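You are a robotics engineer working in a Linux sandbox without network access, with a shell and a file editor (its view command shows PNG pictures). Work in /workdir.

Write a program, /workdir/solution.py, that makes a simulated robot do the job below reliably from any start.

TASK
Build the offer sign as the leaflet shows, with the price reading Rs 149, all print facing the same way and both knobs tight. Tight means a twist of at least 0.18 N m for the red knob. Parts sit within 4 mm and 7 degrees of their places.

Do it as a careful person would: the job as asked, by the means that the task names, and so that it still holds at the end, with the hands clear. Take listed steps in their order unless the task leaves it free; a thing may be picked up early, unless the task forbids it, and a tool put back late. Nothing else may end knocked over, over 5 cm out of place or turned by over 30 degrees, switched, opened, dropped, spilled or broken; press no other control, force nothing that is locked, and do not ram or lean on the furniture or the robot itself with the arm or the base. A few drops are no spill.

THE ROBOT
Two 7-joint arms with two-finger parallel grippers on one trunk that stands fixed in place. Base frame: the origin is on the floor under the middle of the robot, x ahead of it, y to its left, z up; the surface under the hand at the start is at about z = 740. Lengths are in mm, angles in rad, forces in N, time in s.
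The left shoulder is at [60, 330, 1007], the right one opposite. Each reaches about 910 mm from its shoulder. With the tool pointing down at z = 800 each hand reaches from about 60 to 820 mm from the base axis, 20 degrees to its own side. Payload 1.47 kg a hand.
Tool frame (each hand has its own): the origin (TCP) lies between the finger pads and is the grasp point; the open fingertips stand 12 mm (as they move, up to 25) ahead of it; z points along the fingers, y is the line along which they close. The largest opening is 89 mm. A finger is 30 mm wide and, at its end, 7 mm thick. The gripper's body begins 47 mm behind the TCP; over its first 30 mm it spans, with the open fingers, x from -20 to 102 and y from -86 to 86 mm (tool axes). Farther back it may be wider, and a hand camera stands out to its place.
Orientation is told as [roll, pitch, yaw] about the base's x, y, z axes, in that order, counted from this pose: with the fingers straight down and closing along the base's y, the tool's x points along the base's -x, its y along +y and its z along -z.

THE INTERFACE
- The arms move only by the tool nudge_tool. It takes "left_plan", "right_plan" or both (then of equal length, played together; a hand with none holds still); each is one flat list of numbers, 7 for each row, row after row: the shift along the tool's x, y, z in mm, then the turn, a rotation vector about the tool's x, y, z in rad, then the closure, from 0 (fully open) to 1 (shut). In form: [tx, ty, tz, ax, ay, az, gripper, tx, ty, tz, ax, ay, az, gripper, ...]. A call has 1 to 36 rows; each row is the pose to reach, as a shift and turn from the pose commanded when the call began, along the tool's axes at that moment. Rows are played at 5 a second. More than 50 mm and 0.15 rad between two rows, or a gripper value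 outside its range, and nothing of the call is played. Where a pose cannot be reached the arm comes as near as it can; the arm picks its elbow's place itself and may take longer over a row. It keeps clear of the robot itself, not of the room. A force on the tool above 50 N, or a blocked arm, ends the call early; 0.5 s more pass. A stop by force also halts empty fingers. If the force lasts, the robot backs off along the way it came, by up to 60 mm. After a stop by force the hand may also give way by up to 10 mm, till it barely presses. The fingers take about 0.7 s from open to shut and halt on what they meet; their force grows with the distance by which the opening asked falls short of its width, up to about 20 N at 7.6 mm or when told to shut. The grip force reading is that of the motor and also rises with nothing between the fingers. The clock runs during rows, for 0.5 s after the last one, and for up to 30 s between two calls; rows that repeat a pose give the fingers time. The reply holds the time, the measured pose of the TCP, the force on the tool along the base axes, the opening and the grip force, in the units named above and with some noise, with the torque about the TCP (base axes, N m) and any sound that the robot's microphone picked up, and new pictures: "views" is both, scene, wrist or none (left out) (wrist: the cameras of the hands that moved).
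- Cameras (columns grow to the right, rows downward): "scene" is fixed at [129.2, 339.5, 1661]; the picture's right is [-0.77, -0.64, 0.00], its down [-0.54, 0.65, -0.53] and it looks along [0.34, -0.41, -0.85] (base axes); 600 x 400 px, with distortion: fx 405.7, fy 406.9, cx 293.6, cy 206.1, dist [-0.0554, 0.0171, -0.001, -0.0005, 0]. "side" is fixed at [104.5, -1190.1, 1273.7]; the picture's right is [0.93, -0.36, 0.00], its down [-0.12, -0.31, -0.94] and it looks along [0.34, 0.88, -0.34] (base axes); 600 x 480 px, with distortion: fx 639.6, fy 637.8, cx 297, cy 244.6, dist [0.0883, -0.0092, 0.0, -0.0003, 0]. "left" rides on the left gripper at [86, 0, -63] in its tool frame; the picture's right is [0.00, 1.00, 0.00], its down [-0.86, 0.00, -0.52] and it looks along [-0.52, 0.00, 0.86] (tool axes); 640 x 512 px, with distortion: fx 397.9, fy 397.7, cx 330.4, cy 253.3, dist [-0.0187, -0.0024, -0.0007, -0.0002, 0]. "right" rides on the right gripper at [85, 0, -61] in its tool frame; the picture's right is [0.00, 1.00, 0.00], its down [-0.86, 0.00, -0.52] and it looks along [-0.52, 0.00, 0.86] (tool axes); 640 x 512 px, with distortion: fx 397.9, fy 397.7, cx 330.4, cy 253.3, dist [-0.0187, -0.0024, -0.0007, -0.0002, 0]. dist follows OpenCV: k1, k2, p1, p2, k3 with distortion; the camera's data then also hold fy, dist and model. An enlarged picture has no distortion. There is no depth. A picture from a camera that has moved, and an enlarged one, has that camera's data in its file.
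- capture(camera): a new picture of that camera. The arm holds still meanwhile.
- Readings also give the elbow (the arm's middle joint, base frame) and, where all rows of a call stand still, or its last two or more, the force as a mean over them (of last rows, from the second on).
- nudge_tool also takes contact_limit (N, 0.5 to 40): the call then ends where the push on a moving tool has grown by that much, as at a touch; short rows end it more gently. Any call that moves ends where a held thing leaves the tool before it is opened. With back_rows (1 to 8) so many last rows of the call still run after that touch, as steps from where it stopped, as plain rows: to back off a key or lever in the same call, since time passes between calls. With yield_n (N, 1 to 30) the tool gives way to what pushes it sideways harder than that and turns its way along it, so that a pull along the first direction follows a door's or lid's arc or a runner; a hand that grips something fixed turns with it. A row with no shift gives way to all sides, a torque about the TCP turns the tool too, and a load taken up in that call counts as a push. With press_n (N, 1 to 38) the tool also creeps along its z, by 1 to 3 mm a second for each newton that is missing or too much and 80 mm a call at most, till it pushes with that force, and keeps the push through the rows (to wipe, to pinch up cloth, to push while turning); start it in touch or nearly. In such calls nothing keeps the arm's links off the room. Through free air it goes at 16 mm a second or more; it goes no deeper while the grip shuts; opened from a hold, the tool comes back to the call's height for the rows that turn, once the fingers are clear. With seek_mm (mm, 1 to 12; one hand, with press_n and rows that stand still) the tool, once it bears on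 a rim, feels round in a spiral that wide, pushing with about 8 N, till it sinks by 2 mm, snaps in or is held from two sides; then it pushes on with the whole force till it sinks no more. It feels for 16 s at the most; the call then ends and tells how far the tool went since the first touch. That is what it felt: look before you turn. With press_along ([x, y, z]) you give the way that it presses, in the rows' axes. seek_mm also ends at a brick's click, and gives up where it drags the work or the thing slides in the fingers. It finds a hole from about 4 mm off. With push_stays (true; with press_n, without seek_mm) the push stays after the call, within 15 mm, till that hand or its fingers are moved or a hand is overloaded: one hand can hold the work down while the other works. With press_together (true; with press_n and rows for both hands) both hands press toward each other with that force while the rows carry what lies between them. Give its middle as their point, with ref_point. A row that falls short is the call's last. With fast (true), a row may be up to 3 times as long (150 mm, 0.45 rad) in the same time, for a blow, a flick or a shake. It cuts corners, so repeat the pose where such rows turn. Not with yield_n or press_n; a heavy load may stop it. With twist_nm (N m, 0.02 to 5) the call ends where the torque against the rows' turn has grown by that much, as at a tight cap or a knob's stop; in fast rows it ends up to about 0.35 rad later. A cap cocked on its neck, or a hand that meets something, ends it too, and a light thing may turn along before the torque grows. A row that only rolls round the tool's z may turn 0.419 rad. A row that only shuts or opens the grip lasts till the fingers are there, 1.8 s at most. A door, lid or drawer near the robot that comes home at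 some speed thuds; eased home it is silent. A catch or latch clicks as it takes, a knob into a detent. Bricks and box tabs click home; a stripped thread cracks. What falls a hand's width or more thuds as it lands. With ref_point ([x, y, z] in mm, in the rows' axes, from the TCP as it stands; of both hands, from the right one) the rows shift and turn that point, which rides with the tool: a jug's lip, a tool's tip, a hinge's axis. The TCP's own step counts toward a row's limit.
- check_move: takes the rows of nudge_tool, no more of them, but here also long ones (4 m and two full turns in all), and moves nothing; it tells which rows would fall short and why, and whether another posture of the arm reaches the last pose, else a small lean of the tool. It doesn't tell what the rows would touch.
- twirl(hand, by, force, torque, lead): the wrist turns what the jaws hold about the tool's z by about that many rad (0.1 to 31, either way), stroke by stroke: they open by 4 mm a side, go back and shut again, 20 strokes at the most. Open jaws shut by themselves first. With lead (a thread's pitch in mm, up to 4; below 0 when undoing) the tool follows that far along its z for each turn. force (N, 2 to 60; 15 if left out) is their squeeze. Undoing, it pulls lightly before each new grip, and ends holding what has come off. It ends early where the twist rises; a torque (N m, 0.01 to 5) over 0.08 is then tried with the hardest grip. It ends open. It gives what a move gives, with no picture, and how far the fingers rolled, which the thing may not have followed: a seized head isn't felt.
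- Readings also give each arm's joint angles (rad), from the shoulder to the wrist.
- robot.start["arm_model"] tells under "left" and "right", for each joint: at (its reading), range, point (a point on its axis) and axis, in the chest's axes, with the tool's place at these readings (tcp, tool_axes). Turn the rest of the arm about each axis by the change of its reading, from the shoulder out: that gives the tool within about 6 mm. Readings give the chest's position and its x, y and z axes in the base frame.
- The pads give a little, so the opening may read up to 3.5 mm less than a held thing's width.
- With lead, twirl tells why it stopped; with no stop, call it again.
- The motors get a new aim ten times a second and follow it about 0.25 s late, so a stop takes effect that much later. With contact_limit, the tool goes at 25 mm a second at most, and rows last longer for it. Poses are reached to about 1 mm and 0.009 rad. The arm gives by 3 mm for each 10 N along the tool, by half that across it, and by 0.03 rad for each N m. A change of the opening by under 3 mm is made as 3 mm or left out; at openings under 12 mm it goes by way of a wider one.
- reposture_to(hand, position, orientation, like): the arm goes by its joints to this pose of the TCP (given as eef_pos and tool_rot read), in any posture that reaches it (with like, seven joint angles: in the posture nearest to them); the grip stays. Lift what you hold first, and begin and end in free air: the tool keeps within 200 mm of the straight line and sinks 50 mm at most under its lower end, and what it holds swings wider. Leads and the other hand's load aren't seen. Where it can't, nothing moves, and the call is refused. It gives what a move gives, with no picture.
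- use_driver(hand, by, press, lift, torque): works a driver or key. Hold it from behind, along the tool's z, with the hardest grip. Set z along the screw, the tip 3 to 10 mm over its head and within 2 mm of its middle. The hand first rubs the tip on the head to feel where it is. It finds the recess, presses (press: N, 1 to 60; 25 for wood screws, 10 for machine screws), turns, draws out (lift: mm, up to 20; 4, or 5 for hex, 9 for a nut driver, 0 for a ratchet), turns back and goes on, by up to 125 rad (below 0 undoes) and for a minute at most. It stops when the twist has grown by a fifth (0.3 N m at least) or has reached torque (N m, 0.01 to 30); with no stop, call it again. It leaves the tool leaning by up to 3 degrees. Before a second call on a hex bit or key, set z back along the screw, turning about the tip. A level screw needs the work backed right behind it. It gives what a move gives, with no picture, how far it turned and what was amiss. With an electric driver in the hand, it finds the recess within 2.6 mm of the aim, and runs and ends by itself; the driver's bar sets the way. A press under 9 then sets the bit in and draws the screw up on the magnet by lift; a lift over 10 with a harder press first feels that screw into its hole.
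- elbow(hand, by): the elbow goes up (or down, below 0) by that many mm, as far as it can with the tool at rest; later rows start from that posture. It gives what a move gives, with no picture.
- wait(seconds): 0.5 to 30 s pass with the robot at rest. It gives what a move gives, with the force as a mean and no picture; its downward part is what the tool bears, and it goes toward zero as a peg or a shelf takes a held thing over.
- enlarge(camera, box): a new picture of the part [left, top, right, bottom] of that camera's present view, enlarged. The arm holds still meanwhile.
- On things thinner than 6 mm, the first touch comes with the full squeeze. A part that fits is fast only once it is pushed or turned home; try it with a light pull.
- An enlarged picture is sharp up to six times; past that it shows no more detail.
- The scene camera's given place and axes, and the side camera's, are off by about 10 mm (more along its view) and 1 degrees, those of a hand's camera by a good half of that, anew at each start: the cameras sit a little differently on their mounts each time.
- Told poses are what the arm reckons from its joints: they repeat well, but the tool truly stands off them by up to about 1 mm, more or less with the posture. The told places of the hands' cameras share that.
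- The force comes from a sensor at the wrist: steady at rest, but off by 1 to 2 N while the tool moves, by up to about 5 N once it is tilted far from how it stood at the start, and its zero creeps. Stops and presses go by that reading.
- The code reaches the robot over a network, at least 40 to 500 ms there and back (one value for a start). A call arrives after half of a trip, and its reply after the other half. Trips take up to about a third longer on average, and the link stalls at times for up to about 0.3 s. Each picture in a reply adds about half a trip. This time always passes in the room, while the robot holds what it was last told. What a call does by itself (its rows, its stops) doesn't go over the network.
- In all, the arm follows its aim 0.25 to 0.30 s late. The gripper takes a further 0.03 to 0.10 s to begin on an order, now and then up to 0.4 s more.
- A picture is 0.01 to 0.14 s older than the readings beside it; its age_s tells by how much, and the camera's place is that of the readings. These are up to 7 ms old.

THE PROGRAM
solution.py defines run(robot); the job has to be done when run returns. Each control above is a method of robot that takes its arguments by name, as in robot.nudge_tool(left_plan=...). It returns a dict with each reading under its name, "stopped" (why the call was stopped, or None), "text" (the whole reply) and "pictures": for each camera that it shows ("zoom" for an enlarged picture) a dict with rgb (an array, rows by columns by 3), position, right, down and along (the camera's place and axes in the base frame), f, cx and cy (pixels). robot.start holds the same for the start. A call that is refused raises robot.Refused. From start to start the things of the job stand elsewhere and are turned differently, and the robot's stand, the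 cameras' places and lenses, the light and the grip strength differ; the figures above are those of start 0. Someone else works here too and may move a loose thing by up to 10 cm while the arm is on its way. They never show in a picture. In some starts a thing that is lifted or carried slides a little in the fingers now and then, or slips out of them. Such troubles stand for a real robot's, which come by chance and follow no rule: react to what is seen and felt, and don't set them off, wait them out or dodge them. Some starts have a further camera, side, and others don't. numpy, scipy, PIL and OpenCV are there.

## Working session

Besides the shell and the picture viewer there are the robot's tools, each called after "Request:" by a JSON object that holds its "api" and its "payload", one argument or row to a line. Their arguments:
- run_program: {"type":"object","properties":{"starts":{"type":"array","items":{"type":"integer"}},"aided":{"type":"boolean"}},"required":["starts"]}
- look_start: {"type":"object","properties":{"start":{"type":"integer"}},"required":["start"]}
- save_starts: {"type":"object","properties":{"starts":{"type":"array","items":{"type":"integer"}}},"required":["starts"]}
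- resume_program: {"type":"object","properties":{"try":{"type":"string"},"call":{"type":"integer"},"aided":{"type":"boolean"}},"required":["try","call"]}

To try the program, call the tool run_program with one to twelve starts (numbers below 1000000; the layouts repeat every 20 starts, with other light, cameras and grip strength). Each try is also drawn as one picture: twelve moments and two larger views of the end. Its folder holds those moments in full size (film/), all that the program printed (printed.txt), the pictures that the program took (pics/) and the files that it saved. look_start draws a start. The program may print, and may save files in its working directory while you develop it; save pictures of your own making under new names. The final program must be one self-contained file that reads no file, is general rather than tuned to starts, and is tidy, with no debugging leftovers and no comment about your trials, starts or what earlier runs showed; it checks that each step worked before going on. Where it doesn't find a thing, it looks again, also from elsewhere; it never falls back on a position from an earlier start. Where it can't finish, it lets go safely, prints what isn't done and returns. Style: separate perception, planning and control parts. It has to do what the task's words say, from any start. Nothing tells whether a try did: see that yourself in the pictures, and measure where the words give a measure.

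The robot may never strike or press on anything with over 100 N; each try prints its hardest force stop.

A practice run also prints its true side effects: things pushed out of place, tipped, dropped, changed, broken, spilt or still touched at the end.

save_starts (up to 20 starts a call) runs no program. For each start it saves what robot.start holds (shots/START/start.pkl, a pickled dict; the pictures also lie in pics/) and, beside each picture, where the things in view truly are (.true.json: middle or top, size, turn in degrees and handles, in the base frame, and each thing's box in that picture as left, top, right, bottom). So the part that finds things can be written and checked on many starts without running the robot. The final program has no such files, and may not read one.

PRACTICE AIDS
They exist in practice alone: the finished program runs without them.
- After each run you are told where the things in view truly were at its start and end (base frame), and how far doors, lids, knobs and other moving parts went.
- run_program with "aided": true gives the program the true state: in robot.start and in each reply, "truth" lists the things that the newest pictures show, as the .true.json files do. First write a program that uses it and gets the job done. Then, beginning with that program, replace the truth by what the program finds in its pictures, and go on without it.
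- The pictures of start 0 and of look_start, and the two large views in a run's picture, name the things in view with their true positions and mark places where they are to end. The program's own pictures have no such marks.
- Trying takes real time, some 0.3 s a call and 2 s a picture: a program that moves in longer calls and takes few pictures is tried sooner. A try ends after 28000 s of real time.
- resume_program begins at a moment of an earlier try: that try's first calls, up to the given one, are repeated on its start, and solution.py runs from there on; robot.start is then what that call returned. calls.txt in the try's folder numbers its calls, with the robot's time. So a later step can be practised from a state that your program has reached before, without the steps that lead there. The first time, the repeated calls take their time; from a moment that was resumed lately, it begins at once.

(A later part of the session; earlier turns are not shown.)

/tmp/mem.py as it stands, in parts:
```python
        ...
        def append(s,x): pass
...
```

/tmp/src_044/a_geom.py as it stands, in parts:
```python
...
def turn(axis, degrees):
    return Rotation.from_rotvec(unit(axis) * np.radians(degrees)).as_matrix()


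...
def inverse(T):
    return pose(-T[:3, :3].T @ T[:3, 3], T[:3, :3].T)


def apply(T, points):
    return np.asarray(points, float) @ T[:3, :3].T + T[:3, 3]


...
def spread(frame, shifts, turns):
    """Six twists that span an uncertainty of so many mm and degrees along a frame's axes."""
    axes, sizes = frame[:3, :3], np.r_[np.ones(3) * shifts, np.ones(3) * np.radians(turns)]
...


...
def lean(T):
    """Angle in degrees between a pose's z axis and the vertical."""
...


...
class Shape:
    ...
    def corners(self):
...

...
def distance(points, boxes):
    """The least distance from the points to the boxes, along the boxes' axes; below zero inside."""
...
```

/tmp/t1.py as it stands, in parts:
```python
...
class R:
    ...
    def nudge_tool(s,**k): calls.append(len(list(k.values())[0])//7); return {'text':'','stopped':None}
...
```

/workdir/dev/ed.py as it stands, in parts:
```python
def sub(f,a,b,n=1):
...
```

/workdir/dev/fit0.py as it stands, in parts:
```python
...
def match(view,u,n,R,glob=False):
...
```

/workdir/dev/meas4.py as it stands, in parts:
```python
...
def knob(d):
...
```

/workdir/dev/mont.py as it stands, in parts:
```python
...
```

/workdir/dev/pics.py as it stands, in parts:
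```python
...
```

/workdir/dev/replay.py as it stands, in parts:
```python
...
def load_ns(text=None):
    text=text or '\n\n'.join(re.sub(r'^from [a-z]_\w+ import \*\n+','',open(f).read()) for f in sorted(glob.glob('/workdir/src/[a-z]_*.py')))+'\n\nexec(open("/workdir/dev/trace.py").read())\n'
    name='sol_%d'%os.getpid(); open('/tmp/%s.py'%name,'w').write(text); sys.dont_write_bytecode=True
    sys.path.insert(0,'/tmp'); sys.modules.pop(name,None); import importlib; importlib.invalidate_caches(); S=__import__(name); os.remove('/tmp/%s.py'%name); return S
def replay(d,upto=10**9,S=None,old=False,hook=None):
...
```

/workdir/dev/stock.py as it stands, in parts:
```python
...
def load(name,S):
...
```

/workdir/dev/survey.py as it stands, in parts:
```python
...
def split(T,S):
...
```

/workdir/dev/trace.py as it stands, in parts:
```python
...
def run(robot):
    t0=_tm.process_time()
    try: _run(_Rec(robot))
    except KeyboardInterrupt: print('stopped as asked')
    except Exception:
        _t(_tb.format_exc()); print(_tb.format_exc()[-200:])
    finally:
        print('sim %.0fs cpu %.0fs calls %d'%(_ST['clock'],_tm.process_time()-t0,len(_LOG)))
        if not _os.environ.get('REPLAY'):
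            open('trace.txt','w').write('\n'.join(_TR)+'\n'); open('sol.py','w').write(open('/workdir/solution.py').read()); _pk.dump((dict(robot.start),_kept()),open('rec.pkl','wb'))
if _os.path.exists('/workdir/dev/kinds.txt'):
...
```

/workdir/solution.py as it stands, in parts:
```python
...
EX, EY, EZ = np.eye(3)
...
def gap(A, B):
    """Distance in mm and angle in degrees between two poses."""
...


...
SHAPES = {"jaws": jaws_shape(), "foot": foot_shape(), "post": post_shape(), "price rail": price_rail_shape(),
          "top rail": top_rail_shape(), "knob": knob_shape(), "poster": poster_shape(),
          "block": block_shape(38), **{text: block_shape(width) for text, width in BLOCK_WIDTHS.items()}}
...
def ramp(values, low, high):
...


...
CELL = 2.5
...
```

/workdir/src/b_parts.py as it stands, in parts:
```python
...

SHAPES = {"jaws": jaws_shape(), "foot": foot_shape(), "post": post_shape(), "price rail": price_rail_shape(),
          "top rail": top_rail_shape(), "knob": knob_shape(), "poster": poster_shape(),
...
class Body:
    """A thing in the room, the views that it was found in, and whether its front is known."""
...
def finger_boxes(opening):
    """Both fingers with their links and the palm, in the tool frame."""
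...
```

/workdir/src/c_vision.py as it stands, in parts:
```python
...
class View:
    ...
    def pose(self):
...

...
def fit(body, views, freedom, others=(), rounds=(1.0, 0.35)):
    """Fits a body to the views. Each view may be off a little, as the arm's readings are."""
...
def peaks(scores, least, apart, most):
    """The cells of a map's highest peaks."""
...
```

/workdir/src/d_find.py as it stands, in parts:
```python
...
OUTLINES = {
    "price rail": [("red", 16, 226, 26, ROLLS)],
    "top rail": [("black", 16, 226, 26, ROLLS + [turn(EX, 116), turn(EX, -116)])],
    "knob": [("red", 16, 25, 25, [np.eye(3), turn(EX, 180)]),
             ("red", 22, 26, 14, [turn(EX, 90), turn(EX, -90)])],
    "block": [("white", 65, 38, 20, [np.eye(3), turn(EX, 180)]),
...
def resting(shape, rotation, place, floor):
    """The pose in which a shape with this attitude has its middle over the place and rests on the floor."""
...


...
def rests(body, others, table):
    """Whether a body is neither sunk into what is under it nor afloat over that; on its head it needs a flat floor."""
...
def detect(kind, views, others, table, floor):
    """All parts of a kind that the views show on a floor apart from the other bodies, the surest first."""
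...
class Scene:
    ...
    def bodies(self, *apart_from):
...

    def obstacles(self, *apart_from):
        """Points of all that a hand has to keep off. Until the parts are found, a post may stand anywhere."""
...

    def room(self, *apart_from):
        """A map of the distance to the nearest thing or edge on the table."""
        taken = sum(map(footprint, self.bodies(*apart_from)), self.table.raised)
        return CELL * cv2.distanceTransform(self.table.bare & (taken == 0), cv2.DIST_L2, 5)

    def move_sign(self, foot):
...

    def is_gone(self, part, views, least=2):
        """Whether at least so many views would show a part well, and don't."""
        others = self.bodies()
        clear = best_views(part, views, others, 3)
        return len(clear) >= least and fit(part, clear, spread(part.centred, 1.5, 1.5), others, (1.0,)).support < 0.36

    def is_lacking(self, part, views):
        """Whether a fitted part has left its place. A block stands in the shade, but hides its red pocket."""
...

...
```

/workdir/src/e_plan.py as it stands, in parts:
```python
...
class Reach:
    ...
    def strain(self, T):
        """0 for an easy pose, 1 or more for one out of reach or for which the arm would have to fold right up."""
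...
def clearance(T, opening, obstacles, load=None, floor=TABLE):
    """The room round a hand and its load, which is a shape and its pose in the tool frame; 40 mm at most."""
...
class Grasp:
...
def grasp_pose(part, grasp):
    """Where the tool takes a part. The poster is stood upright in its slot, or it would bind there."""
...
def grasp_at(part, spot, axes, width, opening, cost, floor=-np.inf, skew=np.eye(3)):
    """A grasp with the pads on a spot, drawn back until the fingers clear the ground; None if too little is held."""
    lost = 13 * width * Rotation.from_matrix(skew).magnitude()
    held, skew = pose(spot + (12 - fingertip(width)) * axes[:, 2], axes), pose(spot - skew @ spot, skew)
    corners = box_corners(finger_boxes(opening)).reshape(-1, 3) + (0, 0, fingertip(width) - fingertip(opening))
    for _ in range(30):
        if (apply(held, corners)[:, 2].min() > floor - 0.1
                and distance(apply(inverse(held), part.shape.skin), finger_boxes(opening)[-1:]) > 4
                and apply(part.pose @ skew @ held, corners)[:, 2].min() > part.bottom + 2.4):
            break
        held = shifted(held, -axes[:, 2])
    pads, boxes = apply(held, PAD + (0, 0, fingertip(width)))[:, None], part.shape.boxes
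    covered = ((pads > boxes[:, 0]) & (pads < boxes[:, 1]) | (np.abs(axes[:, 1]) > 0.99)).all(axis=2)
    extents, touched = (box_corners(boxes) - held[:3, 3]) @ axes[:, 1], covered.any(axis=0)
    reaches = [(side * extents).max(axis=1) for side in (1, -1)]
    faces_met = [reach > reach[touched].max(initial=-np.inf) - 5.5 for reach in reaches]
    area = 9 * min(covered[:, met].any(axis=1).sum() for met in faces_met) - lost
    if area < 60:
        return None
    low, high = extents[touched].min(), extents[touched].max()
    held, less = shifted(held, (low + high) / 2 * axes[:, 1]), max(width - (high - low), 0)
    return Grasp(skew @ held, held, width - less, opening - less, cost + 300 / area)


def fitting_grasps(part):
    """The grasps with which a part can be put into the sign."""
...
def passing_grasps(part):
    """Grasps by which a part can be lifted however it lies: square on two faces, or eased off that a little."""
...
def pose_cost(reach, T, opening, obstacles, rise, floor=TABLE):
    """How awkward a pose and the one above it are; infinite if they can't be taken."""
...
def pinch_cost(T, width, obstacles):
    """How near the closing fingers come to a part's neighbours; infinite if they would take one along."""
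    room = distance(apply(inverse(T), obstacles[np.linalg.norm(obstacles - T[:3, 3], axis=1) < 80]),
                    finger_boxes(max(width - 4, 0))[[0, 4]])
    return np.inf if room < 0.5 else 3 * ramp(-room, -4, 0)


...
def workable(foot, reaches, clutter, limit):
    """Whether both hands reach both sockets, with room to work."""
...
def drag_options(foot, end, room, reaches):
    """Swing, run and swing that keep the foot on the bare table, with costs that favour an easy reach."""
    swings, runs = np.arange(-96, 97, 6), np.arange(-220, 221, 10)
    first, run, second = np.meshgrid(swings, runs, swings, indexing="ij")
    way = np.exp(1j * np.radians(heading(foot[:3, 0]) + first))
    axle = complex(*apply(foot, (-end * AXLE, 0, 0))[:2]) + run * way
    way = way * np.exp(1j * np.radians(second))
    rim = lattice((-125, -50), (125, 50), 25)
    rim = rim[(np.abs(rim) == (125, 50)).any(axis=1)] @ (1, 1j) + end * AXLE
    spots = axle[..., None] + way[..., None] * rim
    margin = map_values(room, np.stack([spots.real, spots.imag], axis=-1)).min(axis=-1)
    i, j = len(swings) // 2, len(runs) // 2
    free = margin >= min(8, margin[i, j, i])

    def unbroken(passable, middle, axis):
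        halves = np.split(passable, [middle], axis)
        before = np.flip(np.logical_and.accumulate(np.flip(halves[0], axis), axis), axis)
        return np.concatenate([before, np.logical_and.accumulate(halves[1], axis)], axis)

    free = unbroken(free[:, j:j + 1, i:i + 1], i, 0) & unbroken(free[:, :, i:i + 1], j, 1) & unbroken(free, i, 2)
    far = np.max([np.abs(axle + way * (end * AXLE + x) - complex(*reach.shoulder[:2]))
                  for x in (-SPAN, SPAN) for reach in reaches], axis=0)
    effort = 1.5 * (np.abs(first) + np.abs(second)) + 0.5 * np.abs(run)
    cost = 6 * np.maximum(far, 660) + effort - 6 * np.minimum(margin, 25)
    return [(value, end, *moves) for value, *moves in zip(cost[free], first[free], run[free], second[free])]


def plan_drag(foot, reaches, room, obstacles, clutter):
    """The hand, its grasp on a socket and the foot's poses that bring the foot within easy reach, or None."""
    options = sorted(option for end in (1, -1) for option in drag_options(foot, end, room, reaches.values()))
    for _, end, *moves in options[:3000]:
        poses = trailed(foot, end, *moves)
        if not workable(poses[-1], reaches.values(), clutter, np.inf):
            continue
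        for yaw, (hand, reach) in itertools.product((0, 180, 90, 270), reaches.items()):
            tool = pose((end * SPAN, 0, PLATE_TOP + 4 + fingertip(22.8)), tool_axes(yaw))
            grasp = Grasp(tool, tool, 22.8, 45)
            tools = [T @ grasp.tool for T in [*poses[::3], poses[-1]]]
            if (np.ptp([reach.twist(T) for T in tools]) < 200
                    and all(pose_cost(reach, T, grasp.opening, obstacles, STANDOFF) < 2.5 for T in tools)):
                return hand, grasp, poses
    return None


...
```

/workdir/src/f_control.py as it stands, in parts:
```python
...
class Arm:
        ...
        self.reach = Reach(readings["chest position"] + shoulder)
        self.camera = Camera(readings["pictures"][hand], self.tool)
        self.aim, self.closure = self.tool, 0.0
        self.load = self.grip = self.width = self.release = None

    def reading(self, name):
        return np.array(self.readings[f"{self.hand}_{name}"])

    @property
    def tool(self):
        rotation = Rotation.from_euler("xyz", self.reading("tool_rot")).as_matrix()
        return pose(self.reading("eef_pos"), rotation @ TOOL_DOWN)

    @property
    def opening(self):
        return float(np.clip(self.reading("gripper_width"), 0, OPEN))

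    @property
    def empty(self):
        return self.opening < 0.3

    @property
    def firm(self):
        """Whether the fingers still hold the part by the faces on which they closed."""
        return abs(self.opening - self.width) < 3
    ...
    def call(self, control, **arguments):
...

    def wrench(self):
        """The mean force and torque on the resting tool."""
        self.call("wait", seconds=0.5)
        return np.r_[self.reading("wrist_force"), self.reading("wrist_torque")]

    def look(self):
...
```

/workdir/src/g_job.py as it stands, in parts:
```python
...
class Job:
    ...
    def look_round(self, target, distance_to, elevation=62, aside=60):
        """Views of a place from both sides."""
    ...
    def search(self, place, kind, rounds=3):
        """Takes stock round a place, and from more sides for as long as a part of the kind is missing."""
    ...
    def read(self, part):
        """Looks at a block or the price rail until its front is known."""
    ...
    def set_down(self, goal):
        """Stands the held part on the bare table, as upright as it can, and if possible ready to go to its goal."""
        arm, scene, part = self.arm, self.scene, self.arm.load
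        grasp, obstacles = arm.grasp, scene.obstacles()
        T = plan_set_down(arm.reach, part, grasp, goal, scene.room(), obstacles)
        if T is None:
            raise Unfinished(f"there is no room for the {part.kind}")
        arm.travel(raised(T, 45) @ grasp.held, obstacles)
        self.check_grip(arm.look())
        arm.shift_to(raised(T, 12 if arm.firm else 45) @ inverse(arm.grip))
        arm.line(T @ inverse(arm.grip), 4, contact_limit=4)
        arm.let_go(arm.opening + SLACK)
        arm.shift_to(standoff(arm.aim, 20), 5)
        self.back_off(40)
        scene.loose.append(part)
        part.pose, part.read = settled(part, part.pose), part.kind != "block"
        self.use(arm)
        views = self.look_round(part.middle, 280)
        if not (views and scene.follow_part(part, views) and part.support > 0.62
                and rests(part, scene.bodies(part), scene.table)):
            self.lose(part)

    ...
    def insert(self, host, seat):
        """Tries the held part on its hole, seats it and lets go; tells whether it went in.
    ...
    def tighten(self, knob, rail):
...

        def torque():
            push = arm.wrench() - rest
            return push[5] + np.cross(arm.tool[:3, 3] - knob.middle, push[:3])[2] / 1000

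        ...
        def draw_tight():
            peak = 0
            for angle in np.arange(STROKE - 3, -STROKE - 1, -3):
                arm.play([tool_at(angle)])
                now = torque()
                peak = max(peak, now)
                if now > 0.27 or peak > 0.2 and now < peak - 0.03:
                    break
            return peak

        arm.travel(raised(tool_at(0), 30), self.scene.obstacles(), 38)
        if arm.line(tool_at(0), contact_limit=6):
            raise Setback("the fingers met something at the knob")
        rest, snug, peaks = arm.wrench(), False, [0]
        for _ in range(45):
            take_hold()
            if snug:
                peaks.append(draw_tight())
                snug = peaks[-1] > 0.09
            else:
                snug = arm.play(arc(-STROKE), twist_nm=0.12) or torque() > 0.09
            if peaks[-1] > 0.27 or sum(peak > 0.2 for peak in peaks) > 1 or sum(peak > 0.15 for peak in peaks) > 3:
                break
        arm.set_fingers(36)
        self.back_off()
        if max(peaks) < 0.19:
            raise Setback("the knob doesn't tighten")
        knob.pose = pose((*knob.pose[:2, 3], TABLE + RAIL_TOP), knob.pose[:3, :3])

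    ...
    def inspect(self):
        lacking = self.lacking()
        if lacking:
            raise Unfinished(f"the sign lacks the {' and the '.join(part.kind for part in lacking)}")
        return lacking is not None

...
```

```bash
cd /workdir && grep -n -A10 "def tray_shape" src/b_parts.py; cat > /tmp/a.py <<'E'
import sys; sys.path.insert(0,'/workdir/dev')
from replay import replay
import numpy as np
S=replay(sys.argv[1],int(sys.argv[2]))
job=S.job; sc=job.scene
part=[p for p in sc.loose if p.kind=='price rail'][0]
obst=sc.obstacles(part)
print(part.pose[:3].round(2), part.bottom)
tray=min(sc.table.trays,key=lambda t:np.linalg.norm(t.middle-part.middle)); print('tray',S.apply(S.inverse(tray.pose),part.middle), tray.shape.corners.max(axis=0))
for arm in [job.arms['left']]:
    for g in S.passing_grasps(part):
        if not g or g.width<20 or abs(g.held[0,3])>1: continue
        T=S.grasp_pose(part,g)
        room = S.distance(S.apply(S.inverse(T), obst[np.linalg.norm(obst - T[:3, 3], axis=1) < 80]), S.finger_boxes(max(g.width - 4, 0))[[0, 4]])
        print(g.held[:3,3].round(), g.tool[:3,2].round(2), round(g.cost,1), 'pose',round(S.pose_cost(arm.reach,T,g.opening,obst,55),1), 'clear',round(S.clearance(T,g.opening,obst),1),'room',round(room,1), round(arm.reach.strain(T),2))
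E
(OMP_NUM_THREADS=1 python /tmp/a.py 063_start287 142 2>&1 | tail -16 | cut -c1-140 > /tmp/o1) & OMP_NUM_THREADS=1 python /tmp/a.py 063_start307 134 2>&1 | tail -16 | cut -c1-140; wait; cat /tmp/o1
```

```text
99:def tray_shape(length, width):
100-    shape = Shape(None)
101-    x, y = length / 2, width / 2
102-    for low, high in (((-x, -y), (x, 4 - y)), ((-x, y - 4), (x, y)), ((-x, -y), (4 - x, y)), ((x - 4, -y), (x, y))):
103-        shape.solid((*low, 8), (*high, 14))
104-    return shape
105-
106-
107-def jaws_shape():
108-    """The outline of the open fingers as the hand's camera sees it, in the tool frame."""
109-    shape = Shape(None)
[[ -1.    -0.06   0.04 548.82]
 [  0.07  -0.79   0.61 409.27]
 [  0.     0.61   0.79 747.94]] 739.9932441662502
tray [121.26831127  12.17651409  14.25993719] [111.37597084 135.7595253   14.        ]
[ 0. -0. 30.] [-0.   -0.34 -0.94] 2.2 pose 2.4 clear 3.9 room 1.4 0
[ 0. -0. 32.] [-0.   -0.34 -0.94] 3.0 pose 2.4 clear 3.8 room 1.1 0
[ 0. -0. 34.] [-0.   -0.34 -0.94] 5.8 pose 1.4 clear 5.6 room 3.4 0
[ 0. -0. 30.] [-0.   -0.34 -0.94] 2.2 pose inf clear 3.9 room 1.4 1.05
[ 0. -0. 32.] [-0.   -0.34 -0.94] 3.0 pose inf clear 3.8 room 1.1 1.05
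[ 0. -0. 34.] [-0.   -0.34 -0.94] 5.8 pose inf clear 5.6 room 3.4 1.04
[[ -1.    -0.06   0.04 549.27]
 [  0.07  -0.81   0.58 409.44]
 [ -0.     0.58   0.81 748.12]] 740.4424388936877
tray [122.30280822  11.92742388  14.63476257] [112.57034302 135.36939621  14.        ]
[-0. -0. 29.] [ 0.   -0.34 -0.94] 2.2 pose 2.1 clear 4.4 room 0.2 0
[-0. -0. 31.] [ 0.   -0.34 -0.94] 3.0 pose 2.0 clear 4.6 room 0.2 0
[-0. -0. 39.] [ 0.  0. -1.] 3.3 pose 2.3 clear 4.0 room 12.3 0
[-0. -0. 34.] [ 0.   -0.34 -0.94] 5.8 pose 1.1 clear 6.1 room 3.5 0
[-0. -0. 29.] [ 0.   -0.34 -0.94] 2.2 pose inf clear 4.4 room 0.2 1.08
[-0. -0. 31.] [ 0.   -0.34 -0.94] 3.0 pose inf clear 4.6 room 0.2 1.07
[-0. -0. 39.] [ 0.  0. -1.] 3.3 pose 4.1 clear 4.0 room 12.3 0.89
[-0. -0. 34.] [ 0.   -0.34 -0.94] 5.8 pose inf clear 6.1 room 3.5 1.06
```

```bash
cd /workdir && sed -n '/^def fit(/,/^def shunt/p' src/c_vision.py | head -120; grep -n "HALF_TURN =" src/*.py; cat > /tmp/a.py <<'E'
import sys; sys.path.insert(0,'/workdir/dev')
from replay import replay
import numpy as np
for c in sys.argv[2:]:
    S=replay(sys.argv[1],int(c),old=True)
    job=S.job; sc=job.scene
    part=[p for p in sc.loose if p.kind=='price rail'][0]
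    views=part.views; others=sc.bodies(part)
    for name,way in (('as is',np.eye(4)),('over',S.pose((0,0,16),S.turn(S.EY,180)))):
        b=S.Body(part.kind,part.pose@way,part.shape)
        r=S.fit(b,views,S.spread(b.centred,1.5,1.5),others,(1.0,0.35))
        print('RES',c,name,len(views),round(r.support,2),round(r.evidence,1),r.counts,round(S.lean(r.pose)))
    found=S.detect('price rail',views,others,sc.table,S.TABLE)
    print('RES detect',[(round(S.lean(f.pose)),round(f.support,2)) for f in found])
E
(OMP_NUM_THREADS=1 python /tmp/a.py 063_start287 328 2>&1 | grep RES > /tmp/o1) & OMP_NUM_THREADS=1 python /tmp/a.py 063_start307 162 2>&1 | grep RES; wait; cat /tmp/o1
```

```text
def fit(body, views, freedom, others=(), rounds=(1.0, 0.35)):
    """Fits a body to the views. Each view may be off a little, as the arm's readings are."""
    random, state = np.random.default_rng(0), np.zeros(6)
    for size in rounds:
        state = search(body, views, freedom, others, state, size, random)
    play = spread(pose(body.middle), 0.4, 0.1)
    offsets = np.zeros((len(views), 6))
    for width in (2.0, 1.4, 1.0, 0.8):
        T = twisted(body.pose, freedom @ state)
        normal, right, terms, shares, counts = np.eye(6), -state, [], [], []
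        for view, offset in zip(views, offsets):
            edges = Edges(view, body, twisted(T, play @ offset), others, 3)
            tolerance = width * max(1.0, 0.25 * edges.scale)
            misses, strength = edges.nearest(int(2 * tolerance + 1)) if len(edges) else np.zeros((2, 0))
            weights = 0.3 * strength / (1 + (misses / tolerance) ** 2) ** 2 / tolerance ** 2
            shared, own = edges.slopes @ freedom, edges.slopes @ play
            misses_before = misses + own @ offset
            solver = np.linalg.solve(np.eye(6) + own.T * weights @ own, own.T * weights)
            weighed = shared.T * weights - (shared.T * weights @ own) @ solver
            normal, right = normal + weighed @ shared, right + weighed @ misses_before
            terms.append((solver, misses_before, shared))
            worth = np.where(edges.rim, 1.0, 0.4)
            hits = ramp(strength, 0.15, 0.5) * ramp(-np.abs(misses) / tolerance, -2.0, -1.0)
            shares.append(hits @ worth / max(worth.sum(), 1))
            counts.append(worth.sum())
        step = np.linalg.solve(normal, right)
        offsets = [solver @ (misses - shared @ step) for solver, misses, shared in terms]
        state = state + step
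    back = np.linalg.inv(freedom)
    T = twisted(body.pose, freedom @ state)
    return Fit(T, shares, counts, colour_match(body, T, views, others), back.T @ (normal - np.eye(6)) @ back)


def follow(body, views, others, frame, shifts, turns, wider=4):
    """Fits a body where it is thought to be, or further off if the pictures clearly say so."""
    near = fit(body, views, spread(frame, shifts, turns), others, (0.6,))
    shifts, turns = (np.where(np.greater_equal(sizes, 1), wider, 1) * sizes for sizes in (shifts, turns))
    far = fit(body, views, spread(frame, shifts, turns), others)
    return far if far.evidence > near.evidence + 0.03 * sum(near.counts) + 2 else near


def shunt(body, views, others):
src/b_parts.py:15:HALF_TURN = pose(rotation=turn(EZ, 180))
RES 162 as is 2 0.96 275.5 [np.float64(259.0), np.float64(259.0)] 1
RES 162 over 2 0.96 237.0 [np.float64(223.0), np.float64(223.0)] 179
RES detect [(1, np.float64(0.96))]
RES 328 as is 2 0.77 170.4 [np.float64(250.00000000000003), np.float64(259.0)] 2
RES 328 over 2 0.89 200.1 [np.float64(214.2), np.float64(223.0)] 178
RES detect [(178, np.float64(0.89))]
```

```bash
cd /workdir && cat > /tmp/e.py <<'E'
import sys; sys.path.insert(0,'/workdir/dev')
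from ed import sub
sub('src/e_plan.py',"    return np.inf if room < 0.5 else 3 * ramp(-room, -4, 0)","    return np.inf if room < -1 else 6 * ramp(-room, -4, 1) ** 2")
sub('src/e_plan.py',"    if area < 60:","    if area < 100:")
sub('src/e_plan.py',"""& unbroken(free, i, 2)
    far""","""& unbroken(free, i, 2)
    free &= margin > 0
    far""")
sub('src/e_plan.py',"""            continue
        for yaw, (hand, reach)""","""            continue
        if np.all(np.less(gap(poses[-1], foot), (21, 7))) and workable(foot, reaches.values(), clutter, np.inf):
            break
        for yaw, (hand, reach)""")
sub('src/e_plan.py','''"""The hand, its grasp on a socket and the foot's poses that bring the foot within easy reach, or None."""''',
 '''"""The hand, its grasp on a socket and the foot's poses that bring the foot near; None if little is to be won."""''')
sub('src/d_find.py','''        """A map of the distance to the nearest thing or edge on the table."""
        taken = sum(map(footprint, self.bodies(*apart_from)), self.table.raised)
        return CELL * cv2.distanceTransform(self.table.bare & (taken == 0), cv2.DIST_L2, 5)
''','''        """A map of the distance to the nearest thing or edge on the table; below zero in the one or past the other."""
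        free = self.table.bare & (sum(map(footprint, self.bodies(*apart_from)), self.table.raised) == 0)
        return CELL * np.subtract(*(cv2.distanceTransform(mask, cv2.DIST_L2, 5) for mask in (free, 1 - free)))
''')
sub('src/d_find.py','''    def is_gone(self''','''    def is_overturned(self, part):
        """Whether the price rail's views bear it out better on its head; its outline is the same both ways."""
        poses = part.pose, part.centred @ pose(rotation=turn(EY, 180)) @ pose(-part.shape.middle)
        as_thought, on_head = (fit(Body(part.kind, T, part.shape), part.views, spread(part.centred, 1.5, 1.5),
                                   self.bodies(part)) for T in poses)
        return part.kind == "price rail" and on_head.evidence > as_thought.evidence + 10

    def is_gone(self''')
sub('src/g_job.py',"""                and rests(part, scene.bodies(part), scene.table)):""","""                and rests(part, scene.bodies(part), scene.table) and not scene.is_overturned(part)):""")
E
python /tmp/e.py; grep -n -A8 "^def map_values" src/*.py; grep -n "^GRID\|^CELL" src/*.py
cat > /tmp/a.py <<'E'
import sys; sys.path.insert(0,'/workdir/dev')
from replay import load_ns
import numpy as np, collections
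S=load_ns(open('/workdir/solution.py').read().split('exec(')[0].replace('area < 60','area < 1').replace('cost + 300 / area','area'))
for kind,outs in S.OUTLINES.items():
    for o in outs:
        for att in o[4]:
            T=S.resting(S.SHAPES[kind],att,np.array([600.,0]),S.TABLE); b=S.Body(kind,T)
            A=[round(g.cost) for g in S.passing_grasps(b) if g]; F=[round(g.cost) for g in S.fitting_grasps(b) if g]
            print(kind,round(S.lean(T)),'passing',len(A),sum(60<=a<100 for a in A),sum(a>=100 for a in A),'fitting',sum(60<=a<100 for a in F),sum(a>=100 for a in F))
E
OMP_NUM_THREADS=1 python /tmp/a.py 2>&1 | sort -u | tail -40
```

```text
src/c_vision.py:395:def map_values(plane, points):
src/c_vision.py-396-    cells = (np.asarray(points)[..., :2] - (MAP_X[0], MAP_Y[0])) / CELL + 0.5
src/c_vision.py-397-    cells = np.clip(cells, 0, np.array(plane.shape) - 1).astype(int)
src/c_vision.py-398-    return plane[cells[..., 0], cells[..., 1]]
src/c_vision.py:339:CELL = 2.5
src/c_vision.py:341:GRID = np.stack(np.meshgrid(MAP_X, MAP_Y, indexing="ij"), axis=-1)
block 0 passing 40 0 40 fitting 0 42
block 180 passing 40 0 40 fitting 0 0
block 45 passing 40 0 40 fitting 0 24
block 60 passing 30 0 30 fitting 0 0
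block 90 passing 20 0 20 fitting 0 0
block 90 passing 20 0 20 fitting 0 6
knob 0 passing 100 0 60 fitting 0 30
knob 180 passing 100 16 20 fitting 0 0
knob 90 passing 24 4 8 fitting 0 0
post 0 passing 40 0 40 fitting 0 40
post 93 passing 20 0 20 fitting 4 0
poster 0 passing 20 0 20 fitting 0 30
price rail 0 passing 42 0 42 fitting 0 50
price rail 180 passing 42 0 42 fitting 0 0
price rail 40 passing 84 18 42 fitting 0 0
price rail 90 passing 126 0 126 fitting 0 0
top rail 0 passing 126 36 66 fitting 0 40
top rail 116 passing 66 18 24 fitting 0 0
top rail 180 passing 126 60 66 fitting 0 0
top rail 40 passing 66 30 36 fitting 0 40
top rail 90 passing 66 30 36 fitting 0 0
```

```bash
cd /workdir && tail -12 runs/063_start292/trace.txt | sed -E 's/ +/ /g' | cut -c1-170; grep -c . runs/063_start295/trace.txt; grep -E "install|tighten|!!" runs/063_start295/trace.txt | sed -E 's/ +/ /g' | cut -c1-110
```

```text
 1315 #712 p86 = is_lacking 4 False (0, 45)
 1315 #712 p86 = is_lacking 9 False (0, 45)
 1315 #712 p86 gone? top rail@[442.3, -111.6, 900.1] y93 l0 False s0.81 c1.00 [182. 222.]
 1315 #712 p86 = is_lacking top rail False 
 1315 #712 p86 gone? knob@[448.5, -210.5, 905.0] y93 l0 False s0.76 c1.00 [78. 44.]
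 1315 #712 p86 = is_lacking knob False 
 1315 #712 p86 gone? knob@[437.9, -11.4, 905.0] y92 l0 True s0.07 c0.10 [52.]
 1315 #712 p86 = is_lacking knob True 
 1315 #712 p86 = is_lacking poster False 
 1315 #712 p86 !! Unfinished the sign lacks the knob
 1315 #712 p86 park right
 1319 #713 p86 unwind
523
 182 #69 p15 install post foot [-100.0,0,12]
 230 #101 p21 install post foot [100.0,0,12]
 278 #133 p27 install price rail foot [0,0,66.6]
 332 #165 p33 install Rs price rail [-59.7,0,6]
 396 #202 p40 install 1 price rail [-18.6,0,6]
 446 #235 p46 install 4 price rail [19.4,0,6]
 508 #270 p53 install 4 price rail [19.4,0,6]
 558 #298 p58 install 4 price rail [19.4,0,6]
 606 #326 p63 install 4 price rail [19.4,0,6]
 658 #360 p69 install 9 price rail [61.9,0,6]
 711 #394 p75 install top rail foot [0,0,147]
 775 #430 p82 install knob top rail [-100.0,0,16.2]
 840 #472 p89 tighten knob@[471.3, 91.8, 911.4] y-42 l0 top rail@[544.6, 23.8, 900.2] y-42 l0
 1158 #625 p89 install knob top rail [100.0,0,16.2]
 1190 #642 p92 !! Setback the fingers didn't close on the knob
 1195 #645 p92 install knob top rail [100.0,0,16.2]
 1238 #673 p97 tighten knob@[616.8, -45.4, 911.4] y-42 l0 top rail@[543.6, 22.8, 900.2] y-42 l0
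 1696 #937 p97 install poster top rail [0,0,10]
```

```bash
cd /workdir && sed -i 's/    if area < 100:/    if area < (100 if "rail" in part.kind else 60):/' src/e_plan.py && python dev/pics.py 063_start292 709,712 2 560; cat > /tmp/k.py <<'E'
import pickle,sys,numpy as np
start,log=pickle.load(open('/workdir/runs/%s/rec.pkl'%sys.argv[1],'rb'))
a,b=map(int,sys.argv[2:4]); out=[]; t0=None
for m,k,q in log[a:b]:
    hand=sys.argv[4]
    if m=='wait':
        t=q[hand+'_wrist_torque'][2]
        if t0 is None: t0=t
        out.append('%d'%round(100*(t-t0)))
    elif m=='nudge_tool':
        if 'twist_nm' in k: out.append('S' if q['stopped'] else 's')
        elif len(k.get(hand+'_plan',[]))>14: out.append('|')
print(' '.join(out))
E
python - <<'E'
import pickle
start,log=pickle.load(open('/workdir/runs/063_start295/rec.pkl','rb'))
print(list(log[500][1])[:2], list(log[700][1])[:2], list(log[701][1])[:2],list(log[501][1])[:2])
E
python /tmp/k.py 063_start295 472 625 left; python /tmp/k.py 063_start295 673 937 right
```

```text
['right_plan', 'twist_nm'] ['right_plan'] ['right_plan', 'twist_nm'] ['seconds']
0 s 0 s 0 s 0 s 0 s 0 s 0 s -1 s 0 s 0 s 0 s 0 s 1 s 0 s 0 s 0 s 0 s 0 s -1 s -1 s 0 s 0 s 0 s 0 s 1 s 1 s 1 s 0 s -1 s 0 s 0 S 0 0 0 0 0 0 0 0 0 0 0 0 0 0 0 0 0 0 0 0 0 0 0 0 0 0 0
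| 0 | s 1 | s 2 | s 1 | s 1 | s 2 | s 1 | s 1 | s 2 | s 3 | s 1 | s 2 | s 3 | s 2 | s 2 | s 3 | s 3 | s 1 | s 2 | s 3 | s 3 | s 2 | s 2 | s 3 | s 3 | s 2 | s 1 | s 3 | s 2 | s 3 | S | 7 9 5 12 15 16 15 16 15 14 9 8 7 8 1 -2 8 20 18 18 14 15 15 12 | 9 6 6 1 -2 11 18 16 15 12 13 12 12 10 4 4 1 -2 12 19 17 18 12 15 | 11 10 8 6 3 -1 5 19 18 18 15 13 12 10 12 6 3 2 -3 12 17 17 14 16 | 13 16 9 8 3 1 -2 7 14 20 14 |
```

View /tmp/m.png

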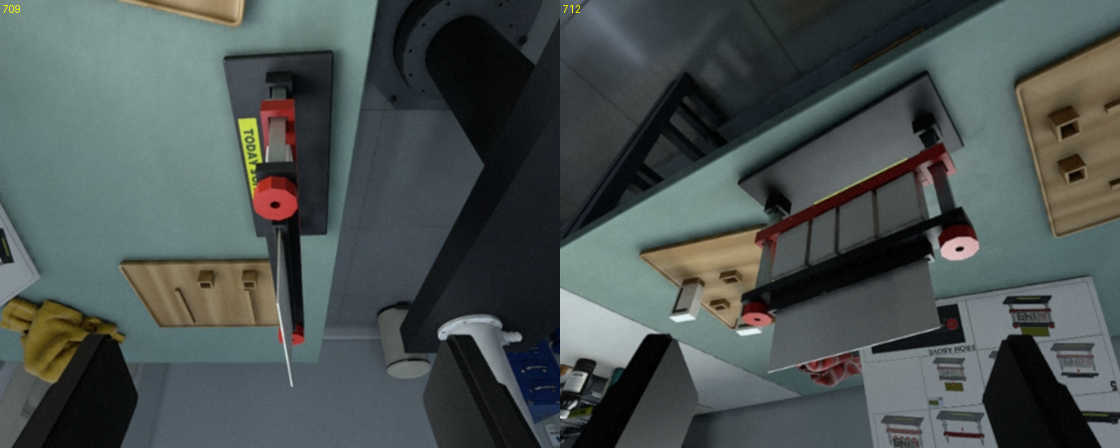

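```bash
cd /workdir && grep -l twirl runs/*/calls.txt | head; ls; ls dev; cat > /tmp/k2.py <<'E'
import pickle,sys,glob,re,numpy as np
for d in sorted(glob.glob('/workdir/runs/06[03]_start*')):
    L=open(d+'/trace.txt').read().split('\n')
    start,log=pickle.load(open(d+'/rec.pkl','rb')); res=[]
    for i,l in enumerate(L):
        m=re.match(r'\s*\d+ #(\d+) p\d+ +tighten knob@\[(.*?)\]',l)
        if not m: continue
        a=int(m[1]); c=np.array([float(x) for x in m[2].split(',')])
        b=next(int(re.search(r'#(\d+)',x)[1]) for x in L[i+1:] if 'install' in x or 'inspect' in x or 'tighten' in x)
        hand=next(k_[:-5] for mm,k,q in log[a:b] if 'twist_nm' in k for k_ in k if k_.endswith('_plan'))
        w0=None; peaks=[]; gf=0; pk=None; n=0
        for mm,k,q in log[a:b]:
            if hand+'_wrist_force' not in q: continue
            if mm=='wait':
                w=np.r_[q[hand+'_wrist_force'],q[hand+'_wrist_torque']]
                if w0 is None: w0=w
                p=w-w0; t=p[5]+np.cross(np.array(q[hand+'_eef_pos'])-c,p[:3])[2]/1000
                if pk is not None: peaks[-1]=max(peaks[-1],t)
                gf=max(gf,q[hand+'_gripper_force']); rot=q[hand+'_tool_rot']
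            elif mm=='nudge_tool':
                if len(k.get(hand+'_plan',[]))==7 and w0 is not None and pk is None and log is not None and not 'twist_nm' in k: pk=1; peaks.append(0)
                elif len(k.get(hand+'_plan',[]))>7: pk=None; n+='twist_nm' in k
        res.append('%s %dN lean%2d n%d %s'%(hand[0],gf,np.degrees(np.hypot(rot[0],rot[1])),n,[round(float(p),2) for p in peaks if p>0.05]))
    print(d[-3:],' | '.join(res))
E
OMP_NUM_THREADS=1 python /tmp/k2.py
```

```text
runs/012_start0/calls.txt
runs/016_start0/calls.txt
build.py
dev
pics
runs
shots
solution.py
src
start0
__pycache__
cal.pkl
cal_truthinit.pkl
calls.py
data.py
drops.py
ed.py
exp.json
fallback_047.py
fit0.py
gaps.py
inhand.py
inhand_dump.py
inhand_eval.py
inhand_show.py
inhand_syn.py
inject.off
inject.py
joints.py
lib0.py
lib1.py
m2.py
m3.py
m4.py
m5.py
m6.py
meas1.py
meas2.py
meas3.py
meas4.py
meas5.py
mont.py
patch_knob.txt
patch_strokes.txt
pecks.py
pecks2.py
pics.py
plot.py
replay.py
show_stock.py
showfit.py
slips.py
snap.py
snaps
stock.py
stocks
survey.py
t2.sh
t_all.py
t_cal.py
t_col.py
t_col2.py
t_det.py
t_face.py
t_jaw.py
t_lack.py
t_map.py
t_read.py
t_stock.py
tab.py
tr.sh
trace.py
273 r 28N lean 0 n31 [0.29] | r 29N lean 0 n31 [0.23, 0.28]
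274 r 26N lean 0 n31 [0.22, 0.29] | r 26N lean 0 n31 [0.24, 0.25]
275 r 26N lean 0 n31 [0.24, 0.28] | r 26N lean 0 n31 [0.27, 0.23]
276 r 28N lean 0 n31 [0.27] | r 28N lean 0 n31 [0.24, 0.27]
277 r 28N lean 0 n31 [0.28] | r 28N lean 0 n30 [0.28]
278 r 28N lean 0 n31 [0.23, 0.28] | r 28N lean 0 n31 [0.21, 0.32]
279 r 28N lean 0 n31 [0.21, 0.29] | r 28N lean13 n31 [0.25, 0.27]
280 r 28N lean 0 n31 [0.25, 0.28] | r 28N lean 0 n30 [0.21, 0.28]
281 r 28N lean 0 n31 [0.24, 0.29] | r 29N lean 0 n31 [0.26, 0.29]
283 r 28N lean 0 n31 [0.23, 0.27] | r 28N lean 0 n30 [0.25, 0.31]
285 r 29N lean 0 n31 [0.26, 0.29] | r 28N lean 0 n31 [0.34]
290 r 28N lean 0 n31 [0.32] | r 28N lean 0 n30 [0.22, 0.27]
282 r 28N lean 0 n31 [0.24, 0.29] | r 28N lean 0 n31 [0.23, 0.26]
284 r 28N lean14 n31 [0.21, 0.27] | r 28N lean 0 n31 [0.27]
286 
287 
288 r 28N lean 0 n31 [0.27] | r 28N lean14 n31 [0.29]
289 r 25N lean 0 n31 [0.25, 0.28] | r 25N lean 0 n31 [0.28]
291 r 28N lean 0 n30 [0.27] | l 28N lean 0 n31 [0.28]
292 r 28N lean 0 n31 [0.26, 0.29] | r 28N lean 0 n31 [0.26, 0.31]
295 r 21N lean 0 n31 [0.26, 0.23] | r 21N lean 0 n30 [0.2, 0.19, 0.18, 0.2]
301 r 23N lean 0 n31 [0.24, 0.3] | r 23N lean 0 n31 [0.24, 0.25]
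306 r 28N lean26 n31 [0.27] | r 28N lean 0 n30 [0.26, 0.29]
307 r 21N lean 0 n31 [0.28] | r 21N lean13 n31 [0.26, 0.21]
```

```bash
cd /workdir && grep twirl runs/012_start0/calls.txt runs/016_start0/calls.txt | cut -c1-200 | head; grep -i -E "twirl|twist|rolled|grip" runs/012_start0/printed.txt runs/016_start0/printed.txt | cut -c1-260 | head -14; cat dev/patch_strokes.txt | head -30; grep -n -A12 "def knob_shape" src/b_parts.py
```

```text
runs/012_start0/calls.txt:160 267.7 s twirl
runs/012_start0/calls.txt:162 270.2 s twirl
runs/012_start0/calls.txt:164 272.8 s twirl
runs/012_start0/calls.txt:166 275.3 s twirl
runs/016_start0/calls.txt:326 566.6 s twirl
runs/012_start0/printed.txt:r [ 355.2 -101.9  939.9] e [ 0.1  0.8 -2.8] [0.003 0.    0.544] F [0.0, -0.1, 0.1] M [0.02, 0.01, 0.0] w 0.0 13.3 q7 -0.386 t 267.7/25.6 ['heard: thud', 'fingers rolled: 2.618', 'strokes: 2', 'stopped: the grip shut on nothing']
runs/012_start0/printed.txt:r [ 355.2 -101.9  939.9] e [ 0.1  0.8 -2.8] [0.003 0.    0.544] F [0.0, -0.1, 0.1] M [0.02, 0.01, 0.0] w 0.0 13.4 q7 -0.386 t 270.2/2.0 ['fingers rolled: 0.0', 'strokes: 0', 'stopped: the jaws are shut, and hold nothing']
runs/012_start0/printed.txt:r [ 355.2 -101.9  939.9] e [ 0.1  0.8 -2.8] [0.003 0.    0.544] F [0.0, 0.0, 0.2] M [-0.01, 0.01, 0.0] w 0.0 13.7 q7 -0.386 t 272.8/2.0 ['fingers rolled: 0.0', 'strokes: 0', 'stopped: the jaws are shut, and hold nothing']
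runs/012_start0/printed.txt:r [ 355.2 -101.9  939.9] e [ 0.1  0.8 -2.8] [0.003 0.    0.544] F [0.0, 0.0, 0.0] M [0.0, 0.0, 0.0] w 0.0 13.3 q7 -0.386 t 275.3/2.0 ['fingers rolled: 0.0', 'strokes: 0', 'stopped: the jaws are shut, and hold nothing']
runs/016_start0/printed.txt:r [ 354.5 -101.5  928.9] e [-0.4  0.3  0.1] [ 0.003 -0.001 -0.314] F [-0.2, 0.1, 0.0] M [-0.02, -0.05, 0.01] w 41.1 0.0 q7 0.429 t 566.6/14.1 ['fingers rolled: 0.593', 'strokes: 1']
import json as _js
_CFG=_js.load(open('/workdir/dev/exp.json'))
def _experiment(self,N):
    arm=self.arm; knob=self.scene.fitted[-1]; rail=[b for b in self.scene.fitted if b.kind=='top rail'][0]
    plans=[(*plan_strokes(a.reach,knob,rail,self.scene.obstacles(knob,rail)),a) for a in self.arms.values()]
    _,tool_at,arm=min(plans,key=lambda p:p[0]+2*(p[2] is not self.arm)); self.use(arm)
    prev={}
    def state():
        T={t['name'].split()[0]+t['name'].split()[1][0]:t for t in arm.readings.get('truth',[])}
        r=T['redp']
        return {k:np.array([T[k]['centre'][2]-r['centre'][2],wrap(T[k]['yaw']-r['yaw']),T[k]['tilt']-r['tilt']]) for k in ('rupeep','onep','fourp','ninep') if k in T}
    def show(tag,always=False):
        now=state()
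            if k in prev and np.abs(v-prev[k]).max()>=2.5: print(round(arm.readings['clock']),tag,k,prev[k].tolist(),'->',v.tolist())
        if always: print(tag,[int(v[1]) if v[0]>20 else 'out' for v in now.values()])
        prev.update(now)
    def arc(end):
        start=wrap(heading(arm.aim[:3,1])-heading(tool_at(0)[:3,1]))
        return [tool_at(a) for a in np.linspace(start,end,int(abs(end-start)/8.2)+2)[1:]]
    arm.travel(raised(tool_at(0),30),self.scene.obstacles(),38); arm.call('capture',camera='scene'); arm.line(tool_at(0),contact_limit=6)
    for n in range(N):
        s=1 if n<24 or ((n-24)//16)%2 else -1
        if n%32==0:
            arm.set_fingers(34); arm.glide([*arc(0),tool_at(0),tool_at(0)]); arm.glide([tool_at(0)]*2); show('%d'%n,True)
        rows=[arm.aim,*arc(s*STROKE),tool_at(s*STROKE),tool_at(s*STROKE)]
        arm.play(rows,[1-34/OPEN]*(len(rows)-1)+[1.0]); show('%d hold'%n)
        arm.play(arc(-s*STROKE),twist_nm=0.12); show('%d turn'%n)
        arm.wrench(); show('%d wait'%n)
    show('end',True); arm.set_fingers(36)
78:def knob_shape():
79-    shape = Shape("red", symmetry=10)
80-    shape.prism(10, 14.06, 5, 16)
81-    shape.circle(0, 16, 3.3)
82-    shape.rod(7.8, 0, 5)
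83-    for half in ((13.2, 4.3), (11.0, 8.2), (4.3, 13.2)):
84-        shape.solid((-half[0], -half[1], 5), (*half, 16))
85-    shape.solid((-5.5, -5.5, 0), (5.5, 5.5, 5))
86-    return shape
87-
88-
89-def poster_shape():
90-    """Its lower edge is left out, as a slot hides that."""
```

```bash
cd /workdir && sed -n '925,940p' runs/063_start295/calls.txt; python - <<'E'
import pickle,numpy as np
start,log=pickle.load(open('/workdir/runs/063_start295/rec.pkl','rb'))
for i in range(926,938):
    m,k,q=log[i]; print(i+1,m,len(k.get('right_plan',[]))//7,q['right_eef_pos'],q['right_tool_rot'],q['right_gripper_width'],q['right_wrist_torque'])
E
cat > solution.py <<'E'
import numpy as np
from scipy.spatial.transform import Rotation as R
def run(robot):
    st=dict(robot.start); C=np.array([616.8,-45.4,0])
    def tool():
        return np.array(st['right_eef_pos']), R.from_euler('xyz',st['right_tool_rot']).as_matrix()@np.diag([-1,1,-1])
    def rows(angles,grips,**k):
        p,M=tool(); ref=M.T@((C-p)*(1,1,0)); out=[]
        for a,g in zip(angles,grips):
            Q=R.from_rotvec([0,0,np.radians(a)]).as_matrix(); out+=[*(ref-Q@ref),0,0,np.radians(a),g]
        y0=st['right_tool_rot'][2]
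        r=robot.nudge_tool(right_plan=[float(x) for x in out],**k); st.update(r)
        return r['stopped'], round(float(np.degrees((st['right_tool_rot'][2]-y0+np.pi)%(2*np.pi)-np.pi)))
    def tq():
        st.update(robot.wait(seconds=0.5)); return st['right_wrist_torque'][2]
    o=1-34/88.7
    rows([0,0],[o,o]); print('zero',tq(),tq(),tq())
    rows([-8,-16,-24,-24],[o]*4)
    for step in (3,8.2):
      for lim in (0.18,0.21,0.24,0.27,0.3):
        rows([0,0],[1,1]); t0=tq()
        n=int(41/step); s,d=rows([step*k for k in range(1,n+1)],[1]*n,twist_nm=lim)
        print(step,lim,'start',t0,'stopped',bool(s),d,'now',tq(),st['right_gripper_force'])
        rows([0,0],[o,o]); n=int(abs(d)/8)+1; rows([d*k/n for k in range(1,n+1)]+[d],[o]*(n+1))
    print('zero',tq(),tq())
E
```

```text
925 1680.1 s wait
926 1681.1 s nudge_tool
927 1682.4 s wait
928 1683.4 s nudge_tool
929 1684.6 s wait
930 1686.4 s nudge_tool
931 1687.7 s wait
932 1688.7 s nudge_tool
933 1689.9 s wait
934 1691.7 s nudge_tool
935 1693.0 s wait
936 1694.2 s nudge_tool
937 1695.8 s nudge_tool
938 1700.5 s nudge_tool
939 1702.9 s nudge_tool
940 1704.2 s wait
927 wait 0 [625.5, -48.2, 930.5] [0.0, 0.002, 2.663] 27.3 [-0.07, 0.07, -0.03]
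928 nudge_tool 1 [624.6, -48.6, 930.2] [0.0, 0.004, 2.611] 26.7 [-0.02, 0.04, 0.06]
929 wait 0 [624.6, -48.7, 930.2] [0.0, 0.004, 2.609] 26.7 [-0.07, 0.02, 0.06]
930 nudge_tool 1 [624.5, -48.4, 930.2] [0.004, 0.002, 2.564] 26.7 [-0.07, 0.14, 0.15]
931 wait 0 [624.5, -48.5, 930.2] [0.004, 0.002, 2.562] 26.7 [-0.05, 0.15, 0.13]
932 nudge_tool 1 [624.5, -49.2, 930.4] [0.002, 0.0, 2.517] 27.3 [0.01, 0.09, 0.28]
933 wait 0 [624.5, -49.2, 930.4] [0.003, 0.0, 2.513] 27.3 [0.0, 0.11, 0.19]
934 nudge_tool 1 [624.5, -50.4, 930.2] [0.004, -0.002, 2.458] 27.3 [-0.06, 0.11, 0.18]
935 wait 0 [624.5, -50.4, 930.2] [0.004, 0.0, 2.456] 27.3 [-0.07, 0.11, 0.13]
936 nudge_tool 1 [624.0, -49.1, 930.3] [0.003, 0.0, 2.447] 36.5 [0.0, 0.08, -0.02]
937 nudge_tool 4 [624.5, -49.3, 986.0] [0.003, 0.0, 2.447] 36.5 [-0.01, 0.07, -0.02]
938 nudge_tool 18 [652.4, -166.6, 956.8] [0.096, -0.063, -1.377] 88.7 [0.0, 0.07, -0.04]
```

```bash
cd /workdir && python - <<'E'
import pickle,numpy as np
for run,a,b in (('063_start295',800,937),('063_start295',595,625),('063_start307',0,10**4),('063_start301',0,10**4)):
    start,log=pickle.load(open('/workdir/runs/%s/rec.pkl'%run,'rb'))
    P=[];Z=[]
    for i in range(a,min(b,len(log)-1)):
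        m,k,q=log[i]; m2,k2,q2=log[i+1]
        if m=='nudge_tool' and m2=='wait' and 'right_plan' in k:
            d=(q['right_wrist_torque'][2],q2['right_wrist_torque'][2])
            if len(k['right_plan'])==7 and k['right_plan'][6]==1 and d[1]>0.12: P.append(d)
            elif 'twist_nm' in k and not q['stopped']: Z.append(d[0]-d[1])
    P=np.array(P); print(run,len(P),'excess',np.percentile(P[:,0]-P[:,1],[5,50,95]).round(3),'top',np.sort(P[:,0])[-6:],np.sort(P[:,1])[-3:],'noise',np.std(Z).round(3) if Z else '')
E
```

```text
063_start295 25 excess [0.02  0.07  0.118] top [0.27 0.28 0.28 0.28 0.28 0.28] [0.18 0.19 0.19] noise 
063_start295 11 excess [0.045 0.08  0.11 ] top [0.26 0.27 0.29 0.31 0.32 0.33] [0.21 0.22 0.24] noise 
063_start307 24 excess [0.03  0.06  0.138] top [0.35 0.35 0.35 0.38 0.38 0.39] [0.28 0.28 0.29] noise 0.011
063_start301 21 excess [0.03 0.1  0.13] top [0.34 0.34 0.35 0.36 0.36 0.39] [0.24 0.25 0.29] noise 0.008
```

```bash
cd /workdir && cat > /tmp/e.py <<'E'
import sys; sys.path.insert(0,'/workdir/dev')
from ed import sub
sub('src/f_control.py','''    def wrench(self):
        """The mean force and torque on the resting tool."""
        self.call("wait", seconds=0.5)
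        return np.r_[self.reading("wrist_force"), self.reading("wrist_torque")]
''','''    @property
    def felt(self):
        return np.r_[self.reading("wrist_force"), self.reading("wrist_torque")]

    def wrench(self):
        """The mean force and torque on the resting tool."""
        self.call("wait", seconds=0.5)
        return self.felt
''')
sub('src/g_job.py','''        def torque():
            push = arm.wrench() - rest
''','''        def torque(wrench):
            push = wrench - rest
''')
sub('src/g_job.py','''                now = torque()
''','''                twists.append(torque(arm.felt))
                now = torque(arm.wrench())
''')
sub('src/g_job.py','''        rest, snug, peaks = arm.wrench(), False, [0]
''','''        rest, snug, peaks, twists = arm.wrench(), False, [0], [0]
''')
sub('src/g_job.py',"or torque() > 0.09","or torque(arm.wrench()) > 0.09")
sub('src/g_job.py',"        if max(peaks) < 0.19:","        if max(*peaks, *twists) < 0.21:")
sub('src/g_job.py','''        lacking = self.lacking()
        if lacking:
''','''        """Checks that the sign is whole. What seems to lack is looked at again, as glare may hide it."""
        lacking = self.lacking()
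        lacking = lacking and [part for part in lacking
                               if self.scene.is_lacking(part, self.look_round(part.middle, 280, 55, 35) or part.views)]
        if lacking:
''')
E
python /tmp/e.py; python build.py dev; sed -n '/def inspect/,/def withdraw/p' src/g_job.py; grep -n "views" src/b_parts.py | head
```

```text
2548 lines
    def inspect(self):
        """Checks that the sign is whole. What seems to lack is looked at again, as glare may hide it."""
        lacking = self.lacking()
        lacking = lacking and [part for part in lacking
                               if self.scene.is_lacking(part, self.look_round(part.middle, 280, 55, 35) or part.views)]
        if lacking:
            raise Unfinished(f"the sign lacks the {' and the '.join(part.kind for part in lacking)}")
        return lacking is not None

    def withdraw(self):
127:    """A thing in the room, the views that it was found in, and whether its front is known."""
131:    views: list = field(default_factory=list)
```

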